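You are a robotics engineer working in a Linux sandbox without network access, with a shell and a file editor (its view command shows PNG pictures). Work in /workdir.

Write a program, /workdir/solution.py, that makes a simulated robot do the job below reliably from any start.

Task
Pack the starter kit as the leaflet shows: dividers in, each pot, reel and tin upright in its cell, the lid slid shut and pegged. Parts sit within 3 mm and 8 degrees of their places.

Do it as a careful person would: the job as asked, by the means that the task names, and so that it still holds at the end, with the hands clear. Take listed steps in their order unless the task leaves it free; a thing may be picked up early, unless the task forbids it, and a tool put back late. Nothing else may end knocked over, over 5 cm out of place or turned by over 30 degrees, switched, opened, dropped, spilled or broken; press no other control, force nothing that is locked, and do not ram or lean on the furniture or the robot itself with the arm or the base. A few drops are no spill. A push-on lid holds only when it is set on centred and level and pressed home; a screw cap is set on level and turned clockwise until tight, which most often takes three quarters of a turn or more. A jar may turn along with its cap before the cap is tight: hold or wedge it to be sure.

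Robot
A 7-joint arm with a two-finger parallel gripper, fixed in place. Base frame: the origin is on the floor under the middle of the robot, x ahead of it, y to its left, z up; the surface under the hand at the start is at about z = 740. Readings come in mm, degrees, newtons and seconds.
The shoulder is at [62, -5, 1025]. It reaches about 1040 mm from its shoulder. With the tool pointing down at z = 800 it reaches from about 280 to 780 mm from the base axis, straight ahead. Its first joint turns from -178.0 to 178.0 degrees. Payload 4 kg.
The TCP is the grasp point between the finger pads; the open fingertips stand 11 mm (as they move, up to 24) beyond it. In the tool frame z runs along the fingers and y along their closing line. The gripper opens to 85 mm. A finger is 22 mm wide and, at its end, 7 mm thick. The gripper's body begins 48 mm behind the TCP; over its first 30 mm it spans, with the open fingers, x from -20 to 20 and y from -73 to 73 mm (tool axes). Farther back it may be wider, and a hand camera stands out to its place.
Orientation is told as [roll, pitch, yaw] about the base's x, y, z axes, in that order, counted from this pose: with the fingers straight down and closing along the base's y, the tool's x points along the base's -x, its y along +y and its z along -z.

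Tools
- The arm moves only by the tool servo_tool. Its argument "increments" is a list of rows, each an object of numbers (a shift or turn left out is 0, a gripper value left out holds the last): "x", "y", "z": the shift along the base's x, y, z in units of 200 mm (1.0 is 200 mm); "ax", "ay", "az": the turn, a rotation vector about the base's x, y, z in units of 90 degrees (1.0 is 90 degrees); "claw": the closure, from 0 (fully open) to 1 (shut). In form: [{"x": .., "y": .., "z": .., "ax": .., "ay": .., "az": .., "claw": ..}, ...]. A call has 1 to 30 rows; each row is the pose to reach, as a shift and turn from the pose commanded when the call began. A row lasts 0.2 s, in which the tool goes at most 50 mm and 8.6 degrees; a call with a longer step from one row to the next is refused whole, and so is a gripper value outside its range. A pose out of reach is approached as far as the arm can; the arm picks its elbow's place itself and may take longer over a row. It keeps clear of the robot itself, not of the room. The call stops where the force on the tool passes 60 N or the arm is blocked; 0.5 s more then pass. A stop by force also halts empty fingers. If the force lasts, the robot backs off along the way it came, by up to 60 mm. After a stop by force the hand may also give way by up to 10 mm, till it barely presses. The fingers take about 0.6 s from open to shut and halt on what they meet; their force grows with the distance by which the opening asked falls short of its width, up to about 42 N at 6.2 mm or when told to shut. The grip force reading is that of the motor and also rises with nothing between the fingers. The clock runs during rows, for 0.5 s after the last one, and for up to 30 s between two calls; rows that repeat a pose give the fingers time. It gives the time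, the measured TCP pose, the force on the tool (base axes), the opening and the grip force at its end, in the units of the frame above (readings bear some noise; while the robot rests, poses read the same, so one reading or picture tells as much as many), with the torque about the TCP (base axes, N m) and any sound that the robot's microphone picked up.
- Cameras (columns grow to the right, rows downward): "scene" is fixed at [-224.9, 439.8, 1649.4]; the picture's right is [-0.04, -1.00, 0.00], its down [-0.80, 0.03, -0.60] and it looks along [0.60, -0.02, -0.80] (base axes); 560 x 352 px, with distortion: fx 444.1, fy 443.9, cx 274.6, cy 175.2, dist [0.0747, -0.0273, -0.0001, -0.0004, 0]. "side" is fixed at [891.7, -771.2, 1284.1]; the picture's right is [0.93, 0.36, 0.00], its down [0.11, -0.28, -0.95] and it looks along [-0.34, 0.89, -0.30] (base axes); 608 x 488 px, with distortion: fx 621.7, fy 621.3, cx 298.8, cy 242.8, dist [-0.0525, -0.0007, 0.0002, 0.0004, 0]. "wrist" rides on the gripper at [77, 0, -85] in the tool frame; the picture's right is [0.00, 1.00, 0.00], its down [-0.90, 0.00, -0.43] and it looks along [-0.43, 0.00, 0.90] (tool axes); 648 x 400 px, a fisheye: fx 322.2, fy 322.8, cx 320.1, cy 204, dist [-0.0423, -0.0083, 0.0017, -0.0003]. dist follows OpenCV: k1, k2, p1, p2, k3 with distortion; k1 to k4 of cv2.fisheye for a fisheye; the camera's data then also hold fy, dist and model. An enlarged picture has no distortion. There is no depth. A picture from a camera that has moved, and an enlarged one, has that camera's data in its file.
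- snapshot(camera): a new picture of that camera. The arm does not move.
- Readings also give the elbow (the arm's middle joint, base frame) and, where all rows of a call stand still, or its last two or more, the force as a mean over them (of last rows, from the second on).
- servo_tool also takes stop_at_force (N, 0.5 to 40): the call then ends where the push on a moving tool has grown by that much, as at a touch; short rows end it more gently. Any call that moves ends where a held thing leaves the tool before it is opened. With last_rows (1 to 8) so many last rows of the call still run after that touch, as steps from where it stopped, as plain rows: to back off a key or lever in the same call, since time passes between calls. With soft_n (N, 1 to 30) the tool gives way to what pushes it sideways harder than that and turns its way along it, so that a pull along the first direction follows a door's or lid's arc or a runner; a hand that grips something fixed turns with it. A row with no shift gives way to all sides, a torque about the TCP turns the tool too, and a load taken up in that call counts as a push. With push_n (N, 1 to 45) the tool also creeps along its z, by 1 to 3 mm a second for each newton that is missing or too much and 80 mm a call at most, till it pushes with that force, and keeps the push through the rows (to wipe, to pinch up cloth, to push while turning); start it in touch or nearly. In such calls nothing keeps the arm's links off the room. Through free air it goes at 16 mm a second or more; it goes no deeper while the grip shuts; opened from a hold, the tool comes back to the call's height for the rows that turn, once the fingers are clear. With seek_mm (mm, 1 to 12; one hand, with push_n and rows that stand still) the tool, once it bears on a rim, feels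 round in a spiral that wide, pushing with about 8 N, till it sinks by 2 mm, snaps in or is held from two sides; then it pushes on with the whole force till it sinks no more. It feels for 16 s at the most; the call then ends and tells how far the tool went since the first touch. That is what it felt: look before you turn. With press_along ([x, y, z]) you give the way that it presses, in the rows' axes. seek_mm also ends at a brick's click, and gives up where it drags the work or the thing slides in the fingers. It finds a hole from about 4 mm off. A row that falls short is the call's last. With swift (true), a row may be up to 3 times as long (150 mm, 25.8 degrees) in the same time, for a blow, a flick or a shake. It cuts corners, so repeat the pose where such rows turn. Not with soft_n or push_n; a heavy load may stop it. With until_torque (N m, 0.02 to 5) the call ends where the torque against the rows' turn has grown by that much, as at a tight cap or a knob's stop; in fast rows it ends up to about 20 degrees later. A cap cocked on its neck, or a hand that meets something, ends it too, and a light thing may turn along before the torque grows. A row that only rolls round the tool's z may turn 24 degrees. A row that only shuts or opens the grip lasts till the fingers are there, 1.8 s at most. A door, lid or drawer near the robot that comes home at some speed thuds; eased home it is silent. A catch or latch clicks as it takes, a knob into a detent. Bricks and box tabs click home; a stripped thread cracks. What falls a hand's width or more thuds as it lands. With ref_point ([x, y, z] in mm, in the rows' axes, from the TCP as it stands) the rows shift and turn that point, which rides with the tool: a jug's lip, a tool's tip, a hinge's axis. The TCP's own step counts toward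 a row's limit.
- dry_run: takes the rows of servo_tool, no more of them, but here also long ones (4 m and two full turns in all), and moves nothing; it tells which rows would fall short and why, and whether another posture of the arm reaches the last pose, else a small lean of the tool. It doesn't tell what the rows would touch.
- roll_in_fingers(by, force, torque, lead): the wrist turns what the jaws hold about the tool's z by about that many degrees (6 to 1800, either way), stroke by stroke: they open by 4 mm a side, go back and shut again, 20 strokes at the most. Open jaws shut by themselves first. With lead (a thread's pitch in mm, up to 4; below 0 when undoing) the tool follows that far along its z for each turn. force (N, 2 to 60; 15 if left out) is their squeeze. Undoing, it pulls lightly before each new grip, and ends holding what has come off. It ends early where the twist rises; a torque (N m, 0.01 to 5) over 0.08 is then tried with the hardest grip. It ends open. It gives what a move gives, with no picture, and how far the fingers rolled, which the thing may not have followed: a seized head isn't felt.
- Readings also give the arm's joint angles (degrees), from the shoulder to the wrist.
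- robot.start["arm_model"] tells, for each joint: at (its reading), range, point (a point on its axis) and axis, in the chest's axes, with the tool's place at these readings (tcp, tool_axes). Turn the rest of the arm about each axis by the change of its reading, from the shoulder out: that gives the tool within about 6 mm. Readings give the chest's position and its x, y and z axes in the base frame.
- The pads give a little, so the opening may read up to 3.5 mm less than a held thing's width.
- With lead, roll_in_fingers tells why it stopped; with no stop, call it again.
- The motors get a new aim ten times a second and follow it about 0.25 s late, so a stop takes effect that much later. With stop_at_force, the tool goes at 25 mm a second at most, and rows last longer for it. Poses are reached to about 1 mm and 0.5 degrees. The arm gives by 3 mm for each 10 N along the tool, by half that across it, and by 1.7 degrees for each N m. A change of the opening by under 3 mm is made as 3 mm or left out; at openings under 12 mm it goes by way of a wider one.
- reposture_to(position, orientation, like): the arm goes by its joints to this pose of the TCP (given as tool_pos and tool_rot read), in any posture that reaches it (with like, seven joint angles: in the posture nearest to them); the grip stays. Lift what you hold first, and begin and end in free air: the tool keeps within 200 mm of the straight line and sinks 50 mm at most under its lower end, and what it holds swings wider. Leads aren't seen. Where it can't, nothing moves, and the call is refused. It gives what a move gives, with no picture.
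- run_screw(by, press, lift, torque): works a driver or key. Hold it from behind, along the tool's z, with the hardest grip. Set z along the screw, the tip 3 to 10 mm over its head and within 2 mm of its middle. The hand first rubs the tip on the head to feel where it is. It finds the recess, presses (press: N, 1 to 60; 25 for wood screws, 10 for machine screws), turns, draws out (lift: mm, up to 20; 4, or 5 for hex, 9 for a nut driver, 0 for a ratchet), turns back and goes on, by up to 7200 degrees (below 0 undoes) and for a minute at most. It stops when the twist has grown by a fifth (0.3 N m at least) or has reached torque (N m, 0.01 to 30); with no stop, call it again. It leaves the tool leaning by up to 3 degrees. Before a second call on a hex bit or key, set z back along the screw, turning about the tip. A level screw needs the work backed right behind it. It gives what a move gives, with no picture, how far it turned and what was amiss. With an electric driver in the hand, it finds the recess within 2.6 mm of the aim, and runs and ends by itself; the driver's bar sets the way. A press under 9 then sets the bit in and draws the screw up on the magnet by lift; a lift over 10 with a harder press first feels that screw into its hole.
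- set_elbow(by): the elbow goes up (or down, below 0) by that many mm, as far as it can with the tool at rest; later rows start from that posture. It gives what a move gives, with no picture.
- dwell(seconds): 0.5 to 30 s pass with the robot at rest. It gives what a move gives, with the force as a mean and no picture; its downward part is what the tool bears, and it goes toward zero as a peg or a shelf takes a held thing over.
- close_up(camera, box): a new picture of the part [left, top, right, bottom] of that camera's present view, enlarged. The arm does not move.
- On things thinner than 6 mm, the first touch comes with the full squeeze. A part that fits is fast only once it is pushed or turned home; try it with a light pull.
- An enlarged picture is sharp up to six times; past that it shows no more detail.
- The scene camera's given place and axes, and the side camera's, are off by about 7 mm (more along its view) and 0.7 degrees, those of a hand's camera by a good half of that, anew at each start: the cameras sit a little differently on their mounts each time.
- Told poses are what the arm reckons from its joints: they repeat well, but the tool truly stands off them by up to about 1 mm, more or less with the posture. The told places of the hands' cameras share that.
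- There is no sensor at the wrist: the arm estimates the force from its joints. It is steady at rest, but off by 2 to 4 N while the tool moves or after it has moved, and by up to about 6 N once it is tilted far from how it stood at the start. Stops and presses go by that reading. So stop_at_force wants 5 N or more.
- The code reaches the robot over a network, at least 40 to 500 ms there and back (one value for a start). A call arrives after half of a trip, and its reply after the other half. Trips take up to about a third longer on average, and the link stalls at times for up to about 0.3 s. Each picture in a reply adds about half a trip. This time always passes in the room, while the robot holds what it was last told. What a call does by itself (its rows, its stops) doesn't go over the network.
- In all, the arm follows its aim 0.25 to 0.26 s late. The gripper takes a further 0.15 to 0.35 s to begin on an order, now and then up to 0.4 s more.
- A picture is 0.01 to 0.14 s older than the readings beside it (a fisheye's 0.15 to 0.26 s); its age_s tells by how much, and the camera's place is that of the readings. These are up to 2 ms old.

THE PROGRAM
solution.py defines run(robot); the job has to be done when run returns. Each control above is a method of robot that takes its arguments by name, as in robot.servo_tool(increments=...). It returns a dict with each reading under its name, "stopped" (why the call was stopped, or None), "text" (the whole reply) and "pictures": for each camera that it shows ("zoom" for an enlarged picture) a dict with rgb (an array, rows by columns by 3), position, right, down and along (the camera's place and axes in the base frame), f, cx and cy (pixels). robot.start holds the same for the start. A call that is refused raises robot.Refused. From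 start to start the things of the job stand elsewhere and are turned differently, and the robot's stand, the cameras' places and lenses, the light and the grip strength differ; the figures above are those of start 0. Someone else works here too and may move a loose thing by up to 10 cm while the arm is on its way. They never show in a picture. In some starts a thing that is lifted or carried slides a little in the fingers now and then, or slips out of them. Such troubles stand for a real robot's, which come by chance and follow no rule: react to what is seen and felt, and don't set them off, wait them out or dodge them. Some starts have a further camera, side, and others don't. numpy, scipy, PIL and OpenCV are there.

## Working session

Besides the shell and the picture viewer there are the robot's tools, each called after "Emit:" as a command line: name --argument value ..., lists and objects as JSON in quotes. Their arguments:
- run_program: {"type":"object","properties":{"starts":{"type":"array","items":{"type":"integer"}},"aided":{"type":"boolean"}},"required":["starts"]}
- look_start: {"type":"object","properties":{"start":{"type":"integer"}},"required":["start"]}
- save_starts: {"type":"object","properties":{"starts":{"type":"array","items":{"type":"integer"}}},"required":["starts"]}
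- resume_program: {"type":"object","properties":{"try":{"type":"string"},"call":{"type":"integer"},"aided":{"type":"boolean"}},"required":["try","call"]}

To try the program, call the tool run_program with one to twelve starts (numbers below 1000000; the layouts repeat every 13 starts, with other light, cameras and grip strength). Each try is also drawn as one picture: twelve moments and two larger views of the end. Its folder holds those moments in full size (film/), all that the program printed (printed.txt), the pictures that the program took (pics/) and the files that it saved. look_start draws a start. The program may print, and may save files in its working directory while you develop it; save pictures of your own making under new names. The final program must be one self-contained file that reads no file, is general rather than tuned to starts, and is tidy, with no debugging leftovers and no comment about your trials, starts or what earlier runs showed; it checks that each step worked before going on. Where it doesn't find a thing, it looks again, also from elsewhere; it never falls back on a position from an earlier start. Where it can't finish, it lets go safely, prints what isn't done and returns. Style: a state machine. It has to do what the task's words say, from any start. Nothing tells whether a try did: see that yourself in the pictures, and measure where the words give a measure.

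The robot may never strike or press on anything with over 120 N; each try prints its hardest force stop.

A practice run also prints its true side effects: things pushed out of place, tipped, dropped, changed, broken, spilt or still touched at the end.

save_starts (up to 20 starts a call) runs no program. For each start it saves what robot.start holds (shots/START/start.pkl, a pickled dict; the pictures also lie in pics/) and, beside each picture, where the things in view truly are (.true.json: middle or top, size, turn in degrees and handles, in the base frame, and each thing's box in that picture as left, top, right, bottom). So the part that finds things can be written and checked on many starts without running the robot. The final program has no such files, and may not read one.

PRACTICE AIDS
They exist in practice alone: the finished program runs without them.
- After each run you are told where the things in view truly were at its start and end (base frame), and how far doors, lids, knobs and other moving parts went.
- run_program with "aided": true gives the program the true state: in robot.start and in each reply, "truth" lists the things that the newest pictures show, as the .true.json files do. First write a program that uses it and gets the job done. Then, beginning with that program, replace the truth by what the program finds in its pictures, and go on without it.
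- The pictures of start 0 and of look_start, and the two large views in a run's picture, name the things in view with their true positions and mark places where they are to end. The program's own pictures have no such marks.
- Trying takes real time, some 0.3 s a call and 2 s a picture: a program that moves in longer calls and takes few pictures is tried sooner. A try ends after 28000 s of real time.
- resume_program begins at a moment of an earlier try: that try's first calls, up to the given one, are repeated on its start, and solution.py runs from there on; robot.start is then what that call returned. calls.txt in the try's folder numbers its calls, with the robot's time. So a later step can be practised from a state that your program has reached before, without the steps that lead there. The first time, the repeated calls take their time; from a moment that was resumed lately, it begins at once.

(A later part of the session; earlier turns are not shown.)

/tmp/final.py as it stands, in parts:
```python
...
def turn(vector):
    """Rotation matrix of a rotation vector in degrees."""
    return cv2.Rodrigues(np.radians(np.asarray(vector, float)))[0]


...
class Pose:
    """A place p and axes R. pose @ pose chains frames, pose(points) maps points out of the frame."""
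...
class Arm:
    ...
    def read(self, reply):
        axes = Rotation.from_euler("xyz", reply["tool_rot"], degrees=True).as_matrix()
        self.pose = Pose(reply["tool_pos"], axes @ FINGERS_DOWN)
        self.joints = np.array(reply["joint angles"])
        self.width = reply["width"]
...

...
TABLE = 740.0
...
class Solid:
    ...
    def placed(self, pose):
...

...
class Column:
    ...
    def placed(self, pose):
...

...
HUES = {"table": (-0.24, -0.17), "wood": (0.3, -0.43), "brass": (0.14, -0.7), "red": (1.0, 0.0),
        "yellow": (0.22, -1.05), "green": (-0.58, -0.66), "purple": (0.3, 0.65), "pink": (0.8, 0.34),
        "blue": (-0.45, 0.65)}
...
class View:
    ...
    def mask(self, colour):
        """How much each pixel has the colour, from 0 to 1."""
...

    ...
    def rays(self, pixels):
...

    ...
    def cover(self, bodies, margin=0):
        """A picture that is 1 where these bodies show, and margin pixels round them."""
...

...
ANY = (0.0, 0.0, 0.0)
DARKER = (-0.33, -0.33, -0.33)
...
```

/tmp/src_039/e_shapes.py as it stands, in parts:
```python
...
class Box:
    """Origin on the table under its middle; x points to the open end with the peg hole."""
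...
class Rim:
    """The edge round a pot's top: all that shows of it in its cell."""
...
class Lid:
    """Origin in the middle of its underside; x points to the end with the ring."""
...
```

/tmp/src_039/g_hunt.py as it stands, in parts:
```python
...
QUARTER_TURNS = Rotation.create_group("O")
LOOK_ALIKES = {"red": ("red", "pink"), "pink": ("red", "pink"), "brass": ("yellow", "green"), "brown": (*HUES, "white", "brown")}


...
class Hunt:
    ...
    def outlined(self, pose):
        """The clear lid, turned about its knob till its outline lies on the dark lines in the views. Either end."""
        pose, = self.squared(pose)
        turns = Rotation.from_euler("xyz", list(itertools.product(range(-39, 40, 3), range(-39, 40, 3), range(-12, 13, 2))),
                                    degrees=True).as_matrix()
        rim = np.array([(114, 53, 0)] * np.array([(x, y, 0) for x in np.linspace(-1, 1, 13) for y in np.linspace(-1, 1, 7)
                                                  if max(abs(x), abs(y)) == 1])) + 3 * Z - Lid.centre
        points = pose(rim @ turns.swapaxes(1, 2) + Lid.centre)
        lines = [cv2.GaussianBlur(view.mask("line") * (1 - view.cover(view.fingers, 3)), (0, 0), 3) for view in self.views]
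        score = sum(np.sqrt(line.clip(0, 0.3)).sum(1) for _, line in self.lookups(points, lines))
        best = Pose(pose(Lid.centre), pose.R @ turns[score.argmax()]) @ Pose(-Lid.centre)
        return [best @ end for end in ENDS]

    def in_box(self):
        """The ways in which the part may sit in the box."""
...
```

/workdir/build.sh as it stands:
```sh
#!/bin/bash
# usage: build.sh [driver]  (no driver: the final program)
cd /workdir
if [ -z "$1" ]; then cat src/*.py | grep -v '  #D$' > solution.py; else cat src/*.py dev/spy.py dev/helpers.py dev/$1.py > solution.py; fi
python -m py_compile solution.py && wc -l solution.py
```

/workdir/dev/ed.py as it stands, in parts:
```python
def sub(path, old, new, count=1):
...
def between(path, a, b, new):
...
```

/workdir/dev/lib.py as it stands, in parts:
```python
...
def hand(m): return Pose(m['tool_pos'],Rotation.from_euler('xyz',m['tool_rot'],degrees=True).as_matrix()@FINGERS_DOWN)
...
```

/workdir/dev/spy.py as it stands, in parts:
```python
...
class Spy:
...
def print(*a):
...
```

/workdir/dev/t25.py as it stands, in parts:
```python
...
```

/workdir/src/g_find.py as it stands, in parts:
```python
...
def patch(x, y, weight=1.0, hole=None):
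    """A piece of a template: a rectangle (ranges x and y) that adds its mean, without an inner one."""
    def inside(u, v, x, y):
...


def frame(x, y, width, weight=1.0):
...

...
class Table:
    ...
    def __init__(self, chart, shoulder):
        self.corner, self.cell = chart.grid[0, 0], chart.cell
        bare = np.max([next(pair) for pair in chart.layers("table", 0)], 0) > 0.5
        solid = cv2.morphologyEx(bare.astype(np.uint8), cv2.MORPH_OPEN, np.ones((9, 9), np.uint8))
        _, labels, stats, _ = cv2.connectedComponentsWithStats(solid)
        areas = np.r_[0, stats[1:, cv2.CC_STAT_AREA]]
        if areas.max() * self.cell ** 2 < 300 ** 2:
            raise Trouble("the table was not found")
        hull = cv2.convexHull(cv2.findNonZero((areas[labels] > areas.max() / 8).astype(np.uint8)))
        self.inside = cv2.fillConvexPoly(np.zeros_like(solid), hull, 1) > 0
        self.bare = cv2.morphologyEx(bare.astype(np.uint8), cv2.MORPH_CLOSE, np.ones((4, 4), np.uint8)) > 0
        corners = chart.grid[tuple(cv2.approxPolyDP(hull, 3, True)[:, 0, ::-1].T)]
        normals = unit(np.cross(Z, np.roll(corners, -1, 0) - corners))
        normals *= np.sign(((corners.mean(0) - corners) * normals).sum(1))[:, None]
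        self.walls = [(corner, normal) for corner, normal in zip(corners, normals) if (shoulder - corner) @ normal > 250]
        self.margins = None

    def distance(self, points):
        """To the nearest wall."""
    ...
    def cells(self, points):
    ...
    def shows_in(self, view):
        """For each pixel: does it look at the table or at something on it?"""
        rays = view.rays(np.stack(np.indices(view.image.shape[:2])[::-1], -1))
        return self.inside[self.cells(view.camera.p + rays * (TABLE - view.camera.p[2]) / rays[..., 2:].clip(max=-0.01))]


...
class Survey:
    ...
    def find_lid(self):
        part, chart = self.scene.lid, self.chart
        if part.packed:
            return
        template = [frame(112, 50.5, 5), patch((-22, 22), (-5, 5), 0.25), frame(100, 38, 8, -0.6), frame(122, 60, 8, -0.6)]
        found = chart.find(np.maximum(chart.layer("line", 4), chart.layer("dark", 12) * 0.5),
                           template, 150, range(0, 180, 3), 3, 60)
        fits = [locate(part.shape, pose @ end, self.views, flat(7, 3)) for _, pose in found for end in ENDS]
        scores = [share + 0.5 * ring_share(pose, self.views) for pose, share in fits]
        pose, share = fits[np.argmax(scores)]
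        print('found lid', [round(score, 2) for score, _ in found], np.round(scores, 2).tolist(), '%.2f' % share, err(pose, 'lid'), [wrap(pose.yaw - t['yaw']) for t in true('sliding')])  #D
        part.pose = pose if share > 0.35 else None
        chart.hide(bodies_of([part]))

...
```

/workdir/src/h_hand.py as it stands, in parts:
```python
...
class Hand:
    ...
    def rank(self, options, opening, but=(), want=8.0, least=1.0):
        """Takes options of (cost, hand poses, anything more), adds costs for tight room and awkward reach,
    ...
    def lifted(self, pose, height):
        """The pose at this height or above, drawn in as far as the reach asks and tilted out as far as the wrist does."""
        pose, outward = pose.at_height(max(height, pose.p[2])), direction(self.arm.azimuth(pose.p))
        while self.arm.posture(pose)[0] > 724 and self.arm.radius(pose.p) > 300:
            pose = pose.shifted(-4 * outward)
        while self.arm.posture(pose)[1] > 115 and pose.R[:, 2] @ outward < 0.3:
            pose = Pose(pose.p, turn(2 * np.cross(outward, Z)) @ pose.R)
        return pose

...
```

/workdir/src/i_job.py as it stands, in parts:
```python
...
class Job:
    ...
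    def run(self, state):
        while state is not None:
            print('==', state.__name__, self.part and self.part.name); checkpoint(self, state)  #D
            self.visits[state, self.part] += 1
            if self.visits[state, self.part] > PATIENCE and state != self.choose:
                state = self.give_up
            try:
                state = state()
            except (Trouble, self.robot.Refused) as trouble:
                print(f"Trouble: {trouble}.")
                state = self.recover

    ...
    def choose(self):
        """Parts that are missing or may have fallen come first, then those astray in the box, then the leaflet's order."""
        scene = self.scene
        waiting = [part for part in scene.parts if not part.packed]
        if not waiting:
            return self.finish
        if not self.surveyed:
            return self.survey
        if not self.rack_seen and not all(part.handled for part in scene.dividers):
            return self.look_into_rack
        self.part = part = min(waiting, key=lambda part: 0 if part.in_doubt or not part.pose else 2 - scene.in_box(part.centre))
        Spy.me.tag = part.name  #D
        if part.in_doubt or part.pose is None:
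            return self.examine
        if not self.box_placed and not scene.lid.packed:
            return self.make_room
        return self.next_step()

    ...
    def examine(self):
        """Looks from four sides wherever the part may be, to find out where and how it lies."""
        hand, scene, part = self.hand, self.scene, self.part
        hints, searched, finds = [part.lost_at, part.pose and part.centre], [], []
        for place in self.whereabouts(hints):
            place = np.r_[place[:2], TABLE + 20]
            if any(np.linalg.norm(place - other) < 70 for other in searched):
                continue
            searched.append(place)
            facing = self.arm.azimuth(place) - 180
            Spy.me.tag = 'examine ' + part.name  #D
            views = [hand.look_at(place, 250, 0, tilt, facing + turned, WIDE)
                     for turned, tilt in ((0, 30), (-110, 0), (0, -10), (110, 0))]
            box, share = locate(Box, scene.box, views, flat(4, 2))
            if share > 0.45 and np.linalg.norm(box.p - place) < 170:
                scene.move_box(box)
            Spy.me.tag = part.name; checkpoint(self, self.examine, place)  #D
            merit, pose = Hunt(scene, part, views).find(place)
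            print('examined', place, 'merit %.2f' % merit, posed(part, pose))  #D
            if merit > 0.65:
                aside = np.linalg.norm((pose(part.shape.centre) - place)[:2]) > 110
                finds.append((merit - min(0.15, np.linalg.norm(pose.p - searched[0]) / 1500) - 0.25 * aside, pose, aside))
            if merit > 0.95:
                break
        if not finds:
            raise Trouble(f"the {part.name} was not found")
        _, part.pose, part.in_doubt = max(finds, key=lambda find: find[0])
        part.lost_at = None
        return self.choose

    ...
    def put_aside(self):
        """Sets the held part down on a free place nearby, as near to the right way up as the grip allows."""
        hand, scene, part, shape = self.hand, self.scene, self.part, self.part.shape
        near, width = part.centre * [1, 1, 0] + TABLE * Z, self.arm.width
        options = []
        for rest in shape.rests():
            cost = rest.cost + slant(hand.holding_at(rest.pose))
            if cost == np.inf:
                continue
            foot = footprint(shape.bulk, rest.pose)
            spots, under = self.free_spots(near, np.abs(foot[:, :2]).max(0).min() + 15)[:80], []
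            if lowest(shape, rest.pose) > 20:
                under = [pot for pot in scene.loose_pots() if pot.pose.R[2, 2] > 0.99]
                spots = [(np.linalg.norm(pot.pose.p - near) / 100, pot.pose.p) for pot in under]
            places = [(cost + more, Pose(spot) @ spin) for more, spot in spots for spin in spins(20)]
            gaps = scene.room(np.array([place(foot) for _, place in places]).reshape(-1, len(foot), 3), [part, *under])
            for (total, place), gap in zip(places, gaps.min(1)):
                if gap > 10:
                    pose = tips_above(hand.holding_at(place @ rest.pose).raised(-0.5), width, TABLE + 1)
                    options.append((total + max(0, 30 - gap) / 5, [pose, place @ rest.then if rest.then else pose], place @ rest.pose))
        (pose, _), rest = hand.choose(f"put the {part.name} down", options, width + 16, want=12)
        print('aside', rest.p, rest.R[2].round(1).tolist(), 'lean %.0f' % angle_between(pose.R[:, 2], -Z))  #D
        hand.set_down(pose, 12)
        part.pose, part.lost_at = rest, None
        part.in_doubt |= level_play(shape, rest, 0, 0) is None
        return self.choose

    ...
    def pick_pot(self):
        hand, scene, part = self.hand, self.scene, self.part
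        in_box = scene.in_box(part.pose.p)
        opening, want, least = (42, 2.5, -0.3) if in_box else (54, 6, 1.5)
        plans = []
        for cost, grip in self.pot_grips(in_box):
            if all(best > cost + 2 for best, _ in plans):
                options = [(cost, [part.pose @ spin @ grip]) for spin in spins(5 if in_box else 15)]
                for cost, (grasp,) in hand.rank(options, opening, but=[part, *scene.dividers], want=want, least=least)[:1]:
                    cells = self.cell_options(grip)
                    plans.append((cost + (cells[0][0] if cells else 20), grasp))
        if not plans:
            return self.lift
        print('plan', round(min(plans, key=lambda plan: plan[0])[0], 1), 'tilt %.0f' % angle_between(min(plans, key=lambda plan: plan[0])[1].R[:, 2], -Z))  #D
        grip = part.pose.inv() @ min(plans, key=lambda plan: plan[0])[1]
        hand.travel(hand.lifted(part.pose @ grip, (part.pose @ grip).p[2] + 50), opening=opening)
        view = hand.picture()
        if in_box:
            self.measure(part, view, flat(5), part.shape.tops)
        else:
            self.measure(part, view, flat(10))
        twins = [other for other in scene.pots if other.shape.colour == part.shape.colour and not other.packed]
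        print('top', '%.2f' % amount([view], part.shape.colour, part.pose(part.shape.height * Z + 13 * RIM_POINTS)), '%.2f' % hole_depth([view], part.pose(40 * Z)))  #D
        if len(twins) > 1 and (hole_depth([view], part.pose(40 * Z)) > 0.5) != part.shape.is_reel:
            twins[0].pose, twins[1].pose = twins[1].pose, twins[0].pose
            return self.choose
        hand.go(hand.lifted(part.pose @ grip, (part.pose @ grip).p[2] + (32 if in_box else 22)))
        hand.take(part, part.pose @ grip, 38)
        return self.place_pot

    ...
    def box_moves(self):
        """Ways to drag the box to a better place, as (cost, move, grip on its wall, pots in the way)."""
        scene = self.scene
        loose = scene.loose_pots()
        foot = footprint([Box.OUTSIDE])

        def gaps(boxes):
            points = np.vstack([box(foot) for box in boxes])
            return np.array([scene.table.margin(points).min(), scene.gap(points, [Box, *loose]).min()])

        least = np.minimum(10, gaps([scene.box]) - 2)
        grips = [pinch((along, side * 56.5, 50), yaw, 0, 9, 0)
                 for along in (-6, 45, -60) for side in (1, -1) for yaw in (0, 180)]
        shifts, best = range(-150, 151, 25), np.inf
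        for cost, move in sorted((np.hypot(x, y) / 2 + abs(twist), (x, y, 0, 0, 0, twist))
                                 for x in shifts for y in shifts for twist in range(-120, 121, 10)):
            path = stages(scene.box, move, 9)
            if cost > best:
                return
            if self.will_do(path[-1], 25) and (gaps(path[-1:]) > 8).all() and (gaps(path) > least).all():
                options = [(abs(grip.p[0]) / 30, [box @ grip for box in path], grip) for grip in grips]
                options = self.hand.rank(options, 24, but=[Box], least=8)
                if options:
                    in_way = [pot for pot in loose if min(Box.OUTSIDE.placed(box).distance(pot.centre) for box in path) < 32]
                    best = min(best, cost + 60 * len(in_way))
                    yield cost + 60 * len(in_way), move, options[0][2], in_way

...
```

```bash
cd /workdir && cat src/e_shapes.py && sed -n 1,93p src/b_geom.py | grep -n "^def \|^class \|^[A-Z_]* = \|    def "
```

```text
# ---------------------------------------------------------------- the parts

def outline(solid, eye, change, crease=None, spacing=4.0):
    """The edges round a cuboid as seen from the eye; with crease also those within its outline."""
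    rows, corners = [], np.array([solid.low, solid.high])
    for (a, b, c), high_b, high_c in itertools.product(((0, 1, 2), (1, 0, 2), (2, 0, 1)), (0, 1), (0, 1)):
        ends = corners.copy()
        ends[:, b], ends[:, c] = corners[high_b, b], corners[high_c, c]
        faces = [np.eye(3)[b] * (2 * high_b - 1), np.eye(3)[c] * (2 * high_c - 1)]
        shown = [face for face in faces if face @ (eye - ends[0]) > 0]
        hidden = [face for face in faces if face @ (eye - ends[0]) <= 0]
        gap = min(spacing, (ends[1, a] - ends[0, a]) / 5)
        if len(shown) == 1:
            rows.append(edge(*ends, hidden[0], change, gap))
        elif len(shown) == 2 and crease is not None and shown[1][2] > 0:
            rows.append(edge(*ends, shown[0], crease, gap))
    return rows


def round_outline(radius, low, high, eye, change):
    """The outline of a cylinder about z as seen from the eye."""
    rows = []
    for z, outer in ((low, eye[2] < low), (high, eye[2] > high)):
        rim = ring(z * Z, radius, change, 48)
        facing = (rim[:, 6:9] * (eye - rim[:, :3])).sum(1) > 0
        rows.append(rim[facing != outer])
    if np.hypot(*eye[:2]) > 1.3 * radius:
        spread = np.degrees(np.arccos(radius / np.hypot(*eye[:2])))
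        for out in (direction(heading(eye) + spread), direction(heading(eye) - spread)):
            rows.append(edge(radius * out + low * Z, radius * out + high * Z, out, change, 2.0))
    return rows


# A way to hold a part: the hand's pose in the part's frame, the width that it grips, its opening before,
# how much higher it may stay, and how the part moves as the fingers shut.
Grip = collections.namedtuple("Grip", "cost pose width opening rise gives", defaults=(1.5, Pose()))

# A way to put a part down: its pose over a spot of the table, and that of the hand which takes it up next.
Rest = collections.namedtuple("Rest", "cost pose then", defaults=(None,))


class Box:
    """Origin on the table under its middle; x points to the open end with the peg hole."""
    RIM, LEDGE, FLOOR = 63.0, 52.0, 8.0
    HOLE = np.array([110.5, 0.0, LEDGE])
    OUTSIDE = Solid((-121.5, -61, 0), (121.5, 61, RIM))
    solids = [Solid((-121.5, 52, 0), (95.5, 61, RIM)), Solid((-121.5, -61, 0), (95.5, -52, RIM)),
              Solid((90, 56, 0), (121.5, 61, RIM)), Solid((90, -61, 0), (121.5, -56, RIM)),
              Solid((-121.5, -61, 0), (-116.5, 61, RIM)), Solid((-121.5, -61, 0), (-112.5, 61, LEDGE)),
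              Solid((99.5, -61, 0), (121.5, 61, LEDGE))]

    @classmethod
    def edges(cls, eye):
        rows = [edge((-121.5, -58, cls.RIM), (-121.5, 58, cls.RIM), -X, GREENER if eye[0] > -121 else DARKER),
                edge((-116.5, -50, cls.RIM), (-116.5, 50, cls.RIM), X, DARKER, 8),
                edge((-112.5, -50, cls.LEDGE), (-112.5, 50, cls.LEDGE), X, DARKER),
                edge((99.5, -50, cls.LEDGE), (99.5, 50, cls.LEDGE), -X, DARKER),
                edge((121.5, -53, cls.LEDGE), (121.5, 53, cls.LEDGE), X, GREENER if eye[0] < 121 else DARKER)]
        for side in (1, -1):
            rows.append(edge((-113, side * 52, cls.RIM), (92, side * 52, cls.RIM), -side * Y, DARKER, 6))
            rows.append(edge((-118, side * 61, cls.RIM), (118, side * 61, cls.RIM), side * Y,
                             GREENER if side * eye[1] < 64 else DARKER))
            if side * eye[1] > 70:
                rows.append(edge((-118, side * 61, 0), (118, side * 61, 0), side * Y, GREENER, 8))
        return np.vstack(rows)


class Rack:
    """Origin on the table under its middle; x runs along its slots."""
    solids = [Solid((-40, -70, 0), (40, 70, 5))]
    FILLED = Solid((-54, -70, 0), (54, 70, 33))
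    slots = [Pose((0, y, 5)) for y in (-54, -18, 18, 54)]

    @classmethod
    def edges(cls, eye):
        return np.vstack(outline(cls.solids[0], eye, LIGHTER))


class Divider:
    """Origin in the middle of its lower edge; x runs along it. The long one has notches on top, a short one below."""
    HEIGHT = 28.0
    centre, colour, distance = 14 * Z, "brown", 220

    def __init__(self, length, notches=(), change=GREENER):
        self.length, self.notches, self.change = length, notches, change
        self.bulk = self.solids = [Solid((-length / 2, -2, 0), (length / 2, 2, self.HEIGHT))]

    def over_wood(self):
        return Divider(self.length, self.notches, ANY)

    def edges(self, eye):
        rows = np.vstack(outline(self.bulk[0], eye, self.change, self.change))
        for x in self.notches:
            rows = rows[(np.abs(rows[:, 0] - x) > 6) | (rows[:, 2] < 20)]
        return rows

    def grips(self):
        """By its faces, from above or below; if it leans the fingers may right it. Or flat, by its edges."""
        places = [x for x in (0, 17, -17, 35, -35, 60, -60, 88, -88) if abs(x) < self.length / 2 - 14]
        for x, yaw, tilt in itertools.product(places, (0, 180), (0, 30, -30)):
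            cost = abs(x) / 20 + abs(tilt) / 15
            faces = pinch((x, 0, 9.5 + abs(tilt) / 6), yaw, tilt, 4, 0)
            for (more, side), lean in itertools.product(((0, Pose()), (17, Pose(2 * self.centre, turn(180 * X)))), (0, 20, -20)):
                yield Grip(cost + more + abs(lean) / 5, side @ faces, 4, 16 + 0.7 * abs(lean), 6,
                           side @ Pose(R=turn(lean * X)) @ side.inv())
            for side, opening in itertools.product((90, -90), (42, 34)):
                edges = Pose(self.centre, turn(side * X)) @ pinch((x, 0, -2), yaw, tilt, self.HEIGHT, 0)
                yield Grip(cost + 50 - opening / 8, edges, self.HEIGHT, opening, 3.5 + abs(tilt) / 5)

    def rests(self):
        """Upright. Or flat on top of a pot, where the fingers can get round it. Or aslant, to topple over."""
        yield Rest(0, Pose())
        for side in (1, -1):
            lying = Pose(42 * Z, turn(side * 90 * X)) @ Pose(-self.centre)
            for x, yaw in itertools.product((35, -35), (0, 180)):
                yield Rest(2, lying, lying @ Pose(R=turn(-side * 20 * X)) @ pinch((x, 0, 9.5), yaw, 0, 4, 0))
            yield Rest(8, Pose(14 * Z, turn(side * 150 * X)) @ Pose(-self.centre))


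class Round:
    """What pots and the peg share: they are gripped across their axis and turned in quarter turns."""
    TILTS = ((0, -40, 4.4), (0, 50, -3.7), (0, 0, 0), (3, -125, 2.5), (3.5, 130, -2.5), (6, 90, 0), (6, -90, 0), (10, 180, 0))
    solids, distance = [], 170

    def grips(self):
        width = 2 * self.radius
        for spin, (cost, tilt, offset), z, play in itertools.product(spins(15), self.TILTS, self.waists, (16, 8, 4)):
            yield Grip(cost + abs(z - self.waists[0]) / 8 + (16 - play) / 3, pinch(z * Z, 0, tilt, width, 3, offset),
                       width, width + play, self.radius / 4, spin)

    def rests(self):
        for end in ENDS:
            lying = Pose(self.radius * Z, turn(90 * Y)) @ end @ Pose(-self.centre)
            yield Rest(4, lying, pinch(self.radius * Z, 0, 50, 2 * self.radius, 3))
        yield Rest(10, Pose(self.height * Z, turn(180 * X)))


class Rim:
    """The edge round a pot's top: all that shows of it in its cell."""
    solids = []

    def __init__(self, radius, height, change):
        self.rows = ring(height * Z, radius, change, 48)

    def edges(self, eye):
        return self.rows


class Pot(Round):
    """A pot, reel or tin. Origin in the middle of its foot."""
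    radius, waists, centre = 19.0, (20.0, 7.0, 32.0), 20 * Z

    def __init__(self, name):
        self.is_reel, self.is_tin = "reel" in name, "tin" in name
        self.colour, self.height = ("white", 38.0) if self.is_tin else (name.split()[0], 40.0)
        self.rounding = 0.0 if self.is_reel else 1.3
        self.bulk = [Column(self.radius, self.height)]
        self.tops = [Rim(self.radius, self.height - self.rounding, ANY)] + [Rim(17.8, self.height, DARKER)] * self.is_tin

    def edges(self, eye):
        """Seen from below, a clear pot shows the outline of its beads."""
        if -eye[2] > np.hypot(*eye[:2]) and not (self.is_reel or self.is_tin):
            return ring(2 * Z, 16.6, ANY, 48)
        return np.vstack(round_outline(self.radius, self.rounding, self.height - self.rounding, eye, ANY))

    def grips(self):
        """Lying in a cell, it offers only its ends."""
        yield from super().grips()
        for spin, tilt in itertools.product(spins(15), (90, -90)):
            ends = pinch(self.height / 2 * Z, 0, 90, self.height, 0) @ level((0, 0, 0), tilt)
            yield Grip(6, ends, self.height, self.height + 7, 12, spin)

    def rests(self):
        yield Rest(0, Pose())
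        yield from super().rests()


class Lid:
    """Origin in the middle of its underside; x points to the end with the ring."""
    NOSE, HALF_WIDTH = -119.0, 55.5
    RING = np.array([108.0, 0.0, 4.0])
    KNOB = pinch((0, 0, 6), 0, 0, 14, 0)
    centre, colour, distance = 14 * Z, "brown", 260
    solids = [Solid((-24, -6.3, 4), (24, 6.3, 22.5))]
    bulk = [Solid((NOSE, -HALF_WIDTH, 0), (-NOSE, HALF_WIDTH, 5)), Solid((-25, -7, 4), (25, 7, 24))]

    def edges(self, eye):
        rows = outline(self.solids[0], eye, GREENER) + [ring(self.RING, 7, BLUER, 16)]
        for inset, change in ((0, LIGHTER), (2.8, DARKER)):
            nose, tail, side = -113 + inset, 119 - inset, 54.5 - inset
            rows += [edge((nose, -50, 4), (nose, 50, 4), -X, change),
                     edge((tail, -50, 4), (tail, 50, 4), X, change),
                     edge((-108, side, 4), (114, side, 4), Y, change),
                     edge((-108, -side, 4), (114, -side, 4), -Y, change)]
        return np.vstack(rows)

    def grips(self):
        """By its knob, across it or end to end; the fingers may turn it a little as they shut."""
        for x, yaw, tilt, skew in itertools.product((0, 12, -12), range(0, 360, 90), range(0, 60, 5), (0, 8, -8)):
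            width = 50 if yaw % 180 else 14
            if width == 14 or not x:
                pose = tips_above(pinch((x, 0, 12), yaw, tilt, width, 6), width, 5.5)
                yield Grip(tilt / 20 + abs(x) / 6 + abs(skew) / 3 + width / 25, pose, width, width + 24,
                           gives=level((0, 0, 0), skew))

    def rests(self):
        return [Rest(0, Pose(), end @ self.KNOB) for end in ENDS]


class Peg(Round):
    """Origin on the tip of its shaft; z runs to its head."""
    radius, waists, height = 8.0, (22.5,), 32.0
    centre, colour = 25 * Z, "brass"
    bulk = [Column(3, 18), Column(radius, 14, Pose(18 * Z))]

    def edges(self, eye):
        return np.vstack(round_outline(self.radius, 18, 30.8, eye, BLUER) + round_outline(3, 1.5, 17, eye, ANY))


class Part:
    """A thing to pack. home is its place in the box, pose where it was last seen (None if lost).

    A part is in doubt if it may have fallen over; lost_at is where to look for it first.
    """

    def __init__(self, name, shape, home):
        self.name, self.shape, self.home = name, shape, home
        self.pose = self.lost_at = None
        self.packed = self.in_doubt = self.handled = False

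    @property
    def centre(self):
        return self.pose(self.shape.centre)

    def doubt(self):
        self.in_doubt = True
        self.lost_at = self.lost_at if self.pose is None else self.centre


def kit_parts():
    """The parts and their places, in the order of the leaflet."""
    parts = [Part("long divider", Divider(211, (-54, 0, 54)), level((-6.5, 0, Box.FLOOR)))]
    parts += [Part("short divider", Divider(103), level((x, 0, Box.FLOOR), 90)) for x in (-60.5, -6.5, 47.5)]
    rows = {27: ("purple pot", "green pot", "yellow pot", "red pot"),
            -27: ("clasp tin", "blue reel", "white reel", "pink pot")}
    parts += [Part(name, Pot(name), level((x, y, Box.FLOOR)))
              for y, names in rows.items() for x, name in zip((74.5, 20.5, -33.5, -87.5), names)]
    return parts + [Part("lid", Lid(), level((2.5, 0, Box.LEDGE))), Part("peg", Peg(), level(Box.HOLE - 14 * Z))]
5:FINGERS_DOWN = np.diag([-1.0, 1.0, -1.0])
8:class Trouble(Exception):
12:def turn(vector):
17:def turn_vector(matrix):
21:def wrap(angle, period=360.0):
25:def unit(v):
29:def heading(v):
33:def direction(angle):
37:def angle_between(a, b):
41:def swing(a, b):
46:class Pose:
49:    def __init__(self, p=(0, 0, 0), R=np.eye(3)):
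52:    def __matmul__(self, other):
55:    def __call__(self, points):
58:    def inv(self):
61:    def shifted(self, by):
64:    def raised(self, by):
67:    def at_height(self, z):
70:    def nudged(self, six):
75:    def yaw(self):
79:def level(p, yaw=0.0):
83:def hand_axes(yaw, tilt=0.0):
88:def spins(step):
92:ENDS = spins(180)
93:RIM_POINTS = np.array([direction(angle) for angle in range(0, 360, 30)])
```

```bash
cd /workdir && cat > /tmp/e4.py <<'EOF'
exec(open('/workdir/dev/ed.py').read())
sub('e_shapes.py','''        for x, yaw, tilt in itertools.product(places, (0, 180), (0, 30, -30)):
            cost = abs(x) / 20 + abs(tilt) / 15
''','''        sides = ((0, Pose()), (17, Pose(2 * self.centre, turn(180 * X))))
        for x, yaw, tilt in itertools.product(places, (0, 180), (0, 30, -30)):
            cost = abs(x) / 20 + abs(tilt) / 15
''')
sub('e_shapes.py','''itertools.product(((0, Pose()), (17, Pose(2 * self.centre, turn(180 * X)))), (0, 20, -20)):''','''itertools.product(sides, (0, 20, -20)):''')
sub('e_shapes.py','''    TILTS = ((0, -40, 4.4), (0, 50, -3.7), (0, 0, 0), (3, -125, 2.5), (3.5, 130, -2.5), (6, 90, 0), (6, -90, 0), (10, 180, 0))
''','''    TILTS = ((0, -40, 4.4), (0, 50, -3.7), (0, 0, 0), (3, -125, 2.5), (3.5, 130, -2.5),
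             (6, 90, 0), (6, -90, 0), (10, 180, 0))  # cost, tilt of the hand, offset along the pads
''')
sub('e_shapes.py','''        self.tops = [Rim(self.radius, self.height - self.rounding, ANY)] + [Rim(17.8, self.height, DARKER)] * self.is_tin
''','''        self.tops = [Rim(self.radius, self.height - self.rounding, ANY)]
        if self.is_tin:
            self.tops.append(Rim(17.8, self.height, DARKER))
''')
sub('g_find.py','''        self.walls = [(corner, normal) for corner, normal in zip(corners, normals) if (shoulder - corner) @ normal > 250]
''','''        self.walls = [(corner, normal) for corner, normal in zip(corners, normals)
                      if (shoulder - corner) @ normal > 250]
''')
sub('g_find.py','''        return self.inside[self.cells(view.camera.p + rays * (TABLE - view.camera.p[2]) / rays[..., 2:].clip(max=-0.01))]
''','''        points = view.camera.p + rays * (TABLE - view.camera.p[2]) / rays[..., 2:].clip(max=-0.01)
        return self.inside[self.cells(points)]
''')
sub('g_find.py','''        template = [frame(112, 50.5, 5), patch((-22, 22), (-5, 5), 0.25), frame(100, 38, 8, -0.6), frame(122, 60, 8, -0.6)]
''','''        template = [frame(112, 50.5, 5), patch((-22, 22), (-5, 5), 0.25),
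                    frame(100, 38, 8, -0.6), frame(122, 60, 8, -0.6)]
''')
sub('g_hunt.py','''"pink": ("red", "pink"), "brass": ("yellow", "green"), "brown": (*HUES, "white", "brown")}''','''"pink": ("red", "pink"), "brass": ("yellow", "green"),
               "brown": (*HUES, "white", "brown")}''')
between('g_hunt.py','''        turns = Rotation.from_euler("xyz", list(itertools''','''        score = sum(np.sqrt(line''','''        angles = itertools.product(range(-39, 40, 3), range(-39, 40, 3), range(-12, 13, 2))
        turns = Rotation.from_euler("xyz", list(angles), degrees=True).as_matrix()
        rim = np.array([(114 * x, 53 * y, 3) for x in np.linspace(-1, 1, 13) for y in np.linspace(-1, 1, 7)
                        if max(abs(x), abs(y)) == 1]) - Lid.centre
        points = pose(rim @ turns.swapaxes(1, 2) + Lid.centre)
        lines = [cv2.GaussianBlur(view.mask("line") * (1 - view.cover(view.fingers, 3)), (0, 0), 3)
                 for view in self.views]
''')
sub('h_hand.py','''"""The pose at this height or above, drawn in as far as the reach asks and tilted out as far as the wrist does."""''','''"""The pose at this height or above, drawn in as the reach asks and tilted out as the wrist does."""''')
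sub('i_job.py','''"""Parts that are missing or may have fallen come first, then those astray in the box, then the leaflet's order."""''','''"""Goes by the leaflet's order, after any parts that are missing, may have fallen or lie astray in the box."""''')
sub('i_job.py','''        self.part = part = min(waiting, key=lambda part: 0 if part.in_doubt or not part.pose else 2 - scene.in_box(part.centre))
''','''        doubtful = [part for part in waiting if part.in_doubt or part.pose is None]
        self.part = (doubtful or [part for part in waiting if scene.in_box(part.centre)] or waiting)[0]
''')
sub('i_job.py','''        Spy.me.tag = part.name  #D
        if part.in_doubt or part.pose is None:
            return self.examine''','''        Spy.me.tag = self.part.name  #D
        if doubtful:
            return self.examine''')
sub('i_job.py','''                finds.append((merit - min(0.15, np.linalg.norm(pose.p - searched[0]) / 1500) - 0.25 * aside, pose, aside))
''','''                afar = min(0.15, np.linalg.norm(pose.p - searched[0]) / 1500)
                finds.append((merit - afar - 0.25 * aside, pose, aside))
''')
sub('i_job.py','''                    options.append((total + max(0, 30 - gap) / 5, [pose, place @ rest.then if rest.then else pose], place @ rest.pose))
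''','''                    then = place @ rest.then if rest.then else pose
                    options.append((total + max(0, 30 - gap) / 5, [pose, then], place @ rest.pose))
''')
sub('i_job.py','''                for cost, (grasp,) in hand.rank(options, opening, but=[part, *scene.dividers], want=want, least=least)[:1]:
''','''                options = hand.rank(options, opening, but=[part, *scene.dividers], want=want, least=least)
                for cost, (grasp,) in options[:1]:
''')
sub('i_job.py','''                    in_way = [pot for pot in loose if min(Box.OUTSIDE.placed(box).distance(pot.centre) for box in path) < 32]
''','''                    in_way = [pot for pot in loose
                              if min(Box.OUTSIDE.placed(box).distance(pot.centre) for box in path) < 32]
''')
sub('i_job.py','''            except (Trouble, self.robot.Refused) as trouble:
                print(f"Trouble: {trouble}.")
''','''            except Exception as trouble:  # a failed check, a refused call or anything unforeseen
                print(f"Trouble: {trouble}.")
                if not isinstance(trouble, (Trouble, self.robot.Refused)): print(traceback.format_exc()); assert type(trouble).__name__ != 'Done'  #D
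''')
EOF
python /tmp/e4.py; grep -n "raise\|class " dev/drive.py dev/res.py dev/resd.py dev/drop.py dev/spy.py dev/helpers.py dev/lay.py | cut -c1-160; cat /tmp/t32.out; pgrep -f t32.py | wc -l
```

```text
dev/spy.py:6:class Spy:
dev/helpers.py:23:class Tab:
dev/lay.py:21:    if cell == 'flip': part.pose = turned_over(part.shape, part.pose.raised(-2)); print('DROPPED flip', part.name); return self.lift
4
```

```bash
cd /workdir && sed -i "s/; assert type(trouble).__name__ != 'Done'  #D/  #D/" src/i_job.py && ./build.sh drive && for i in $(seq 56); do pgrep -f t32.py >/dev/null || break; sleep 10; done; cut -c1-125 /tmp/t32.out
```

```text
2641 solution.py
```

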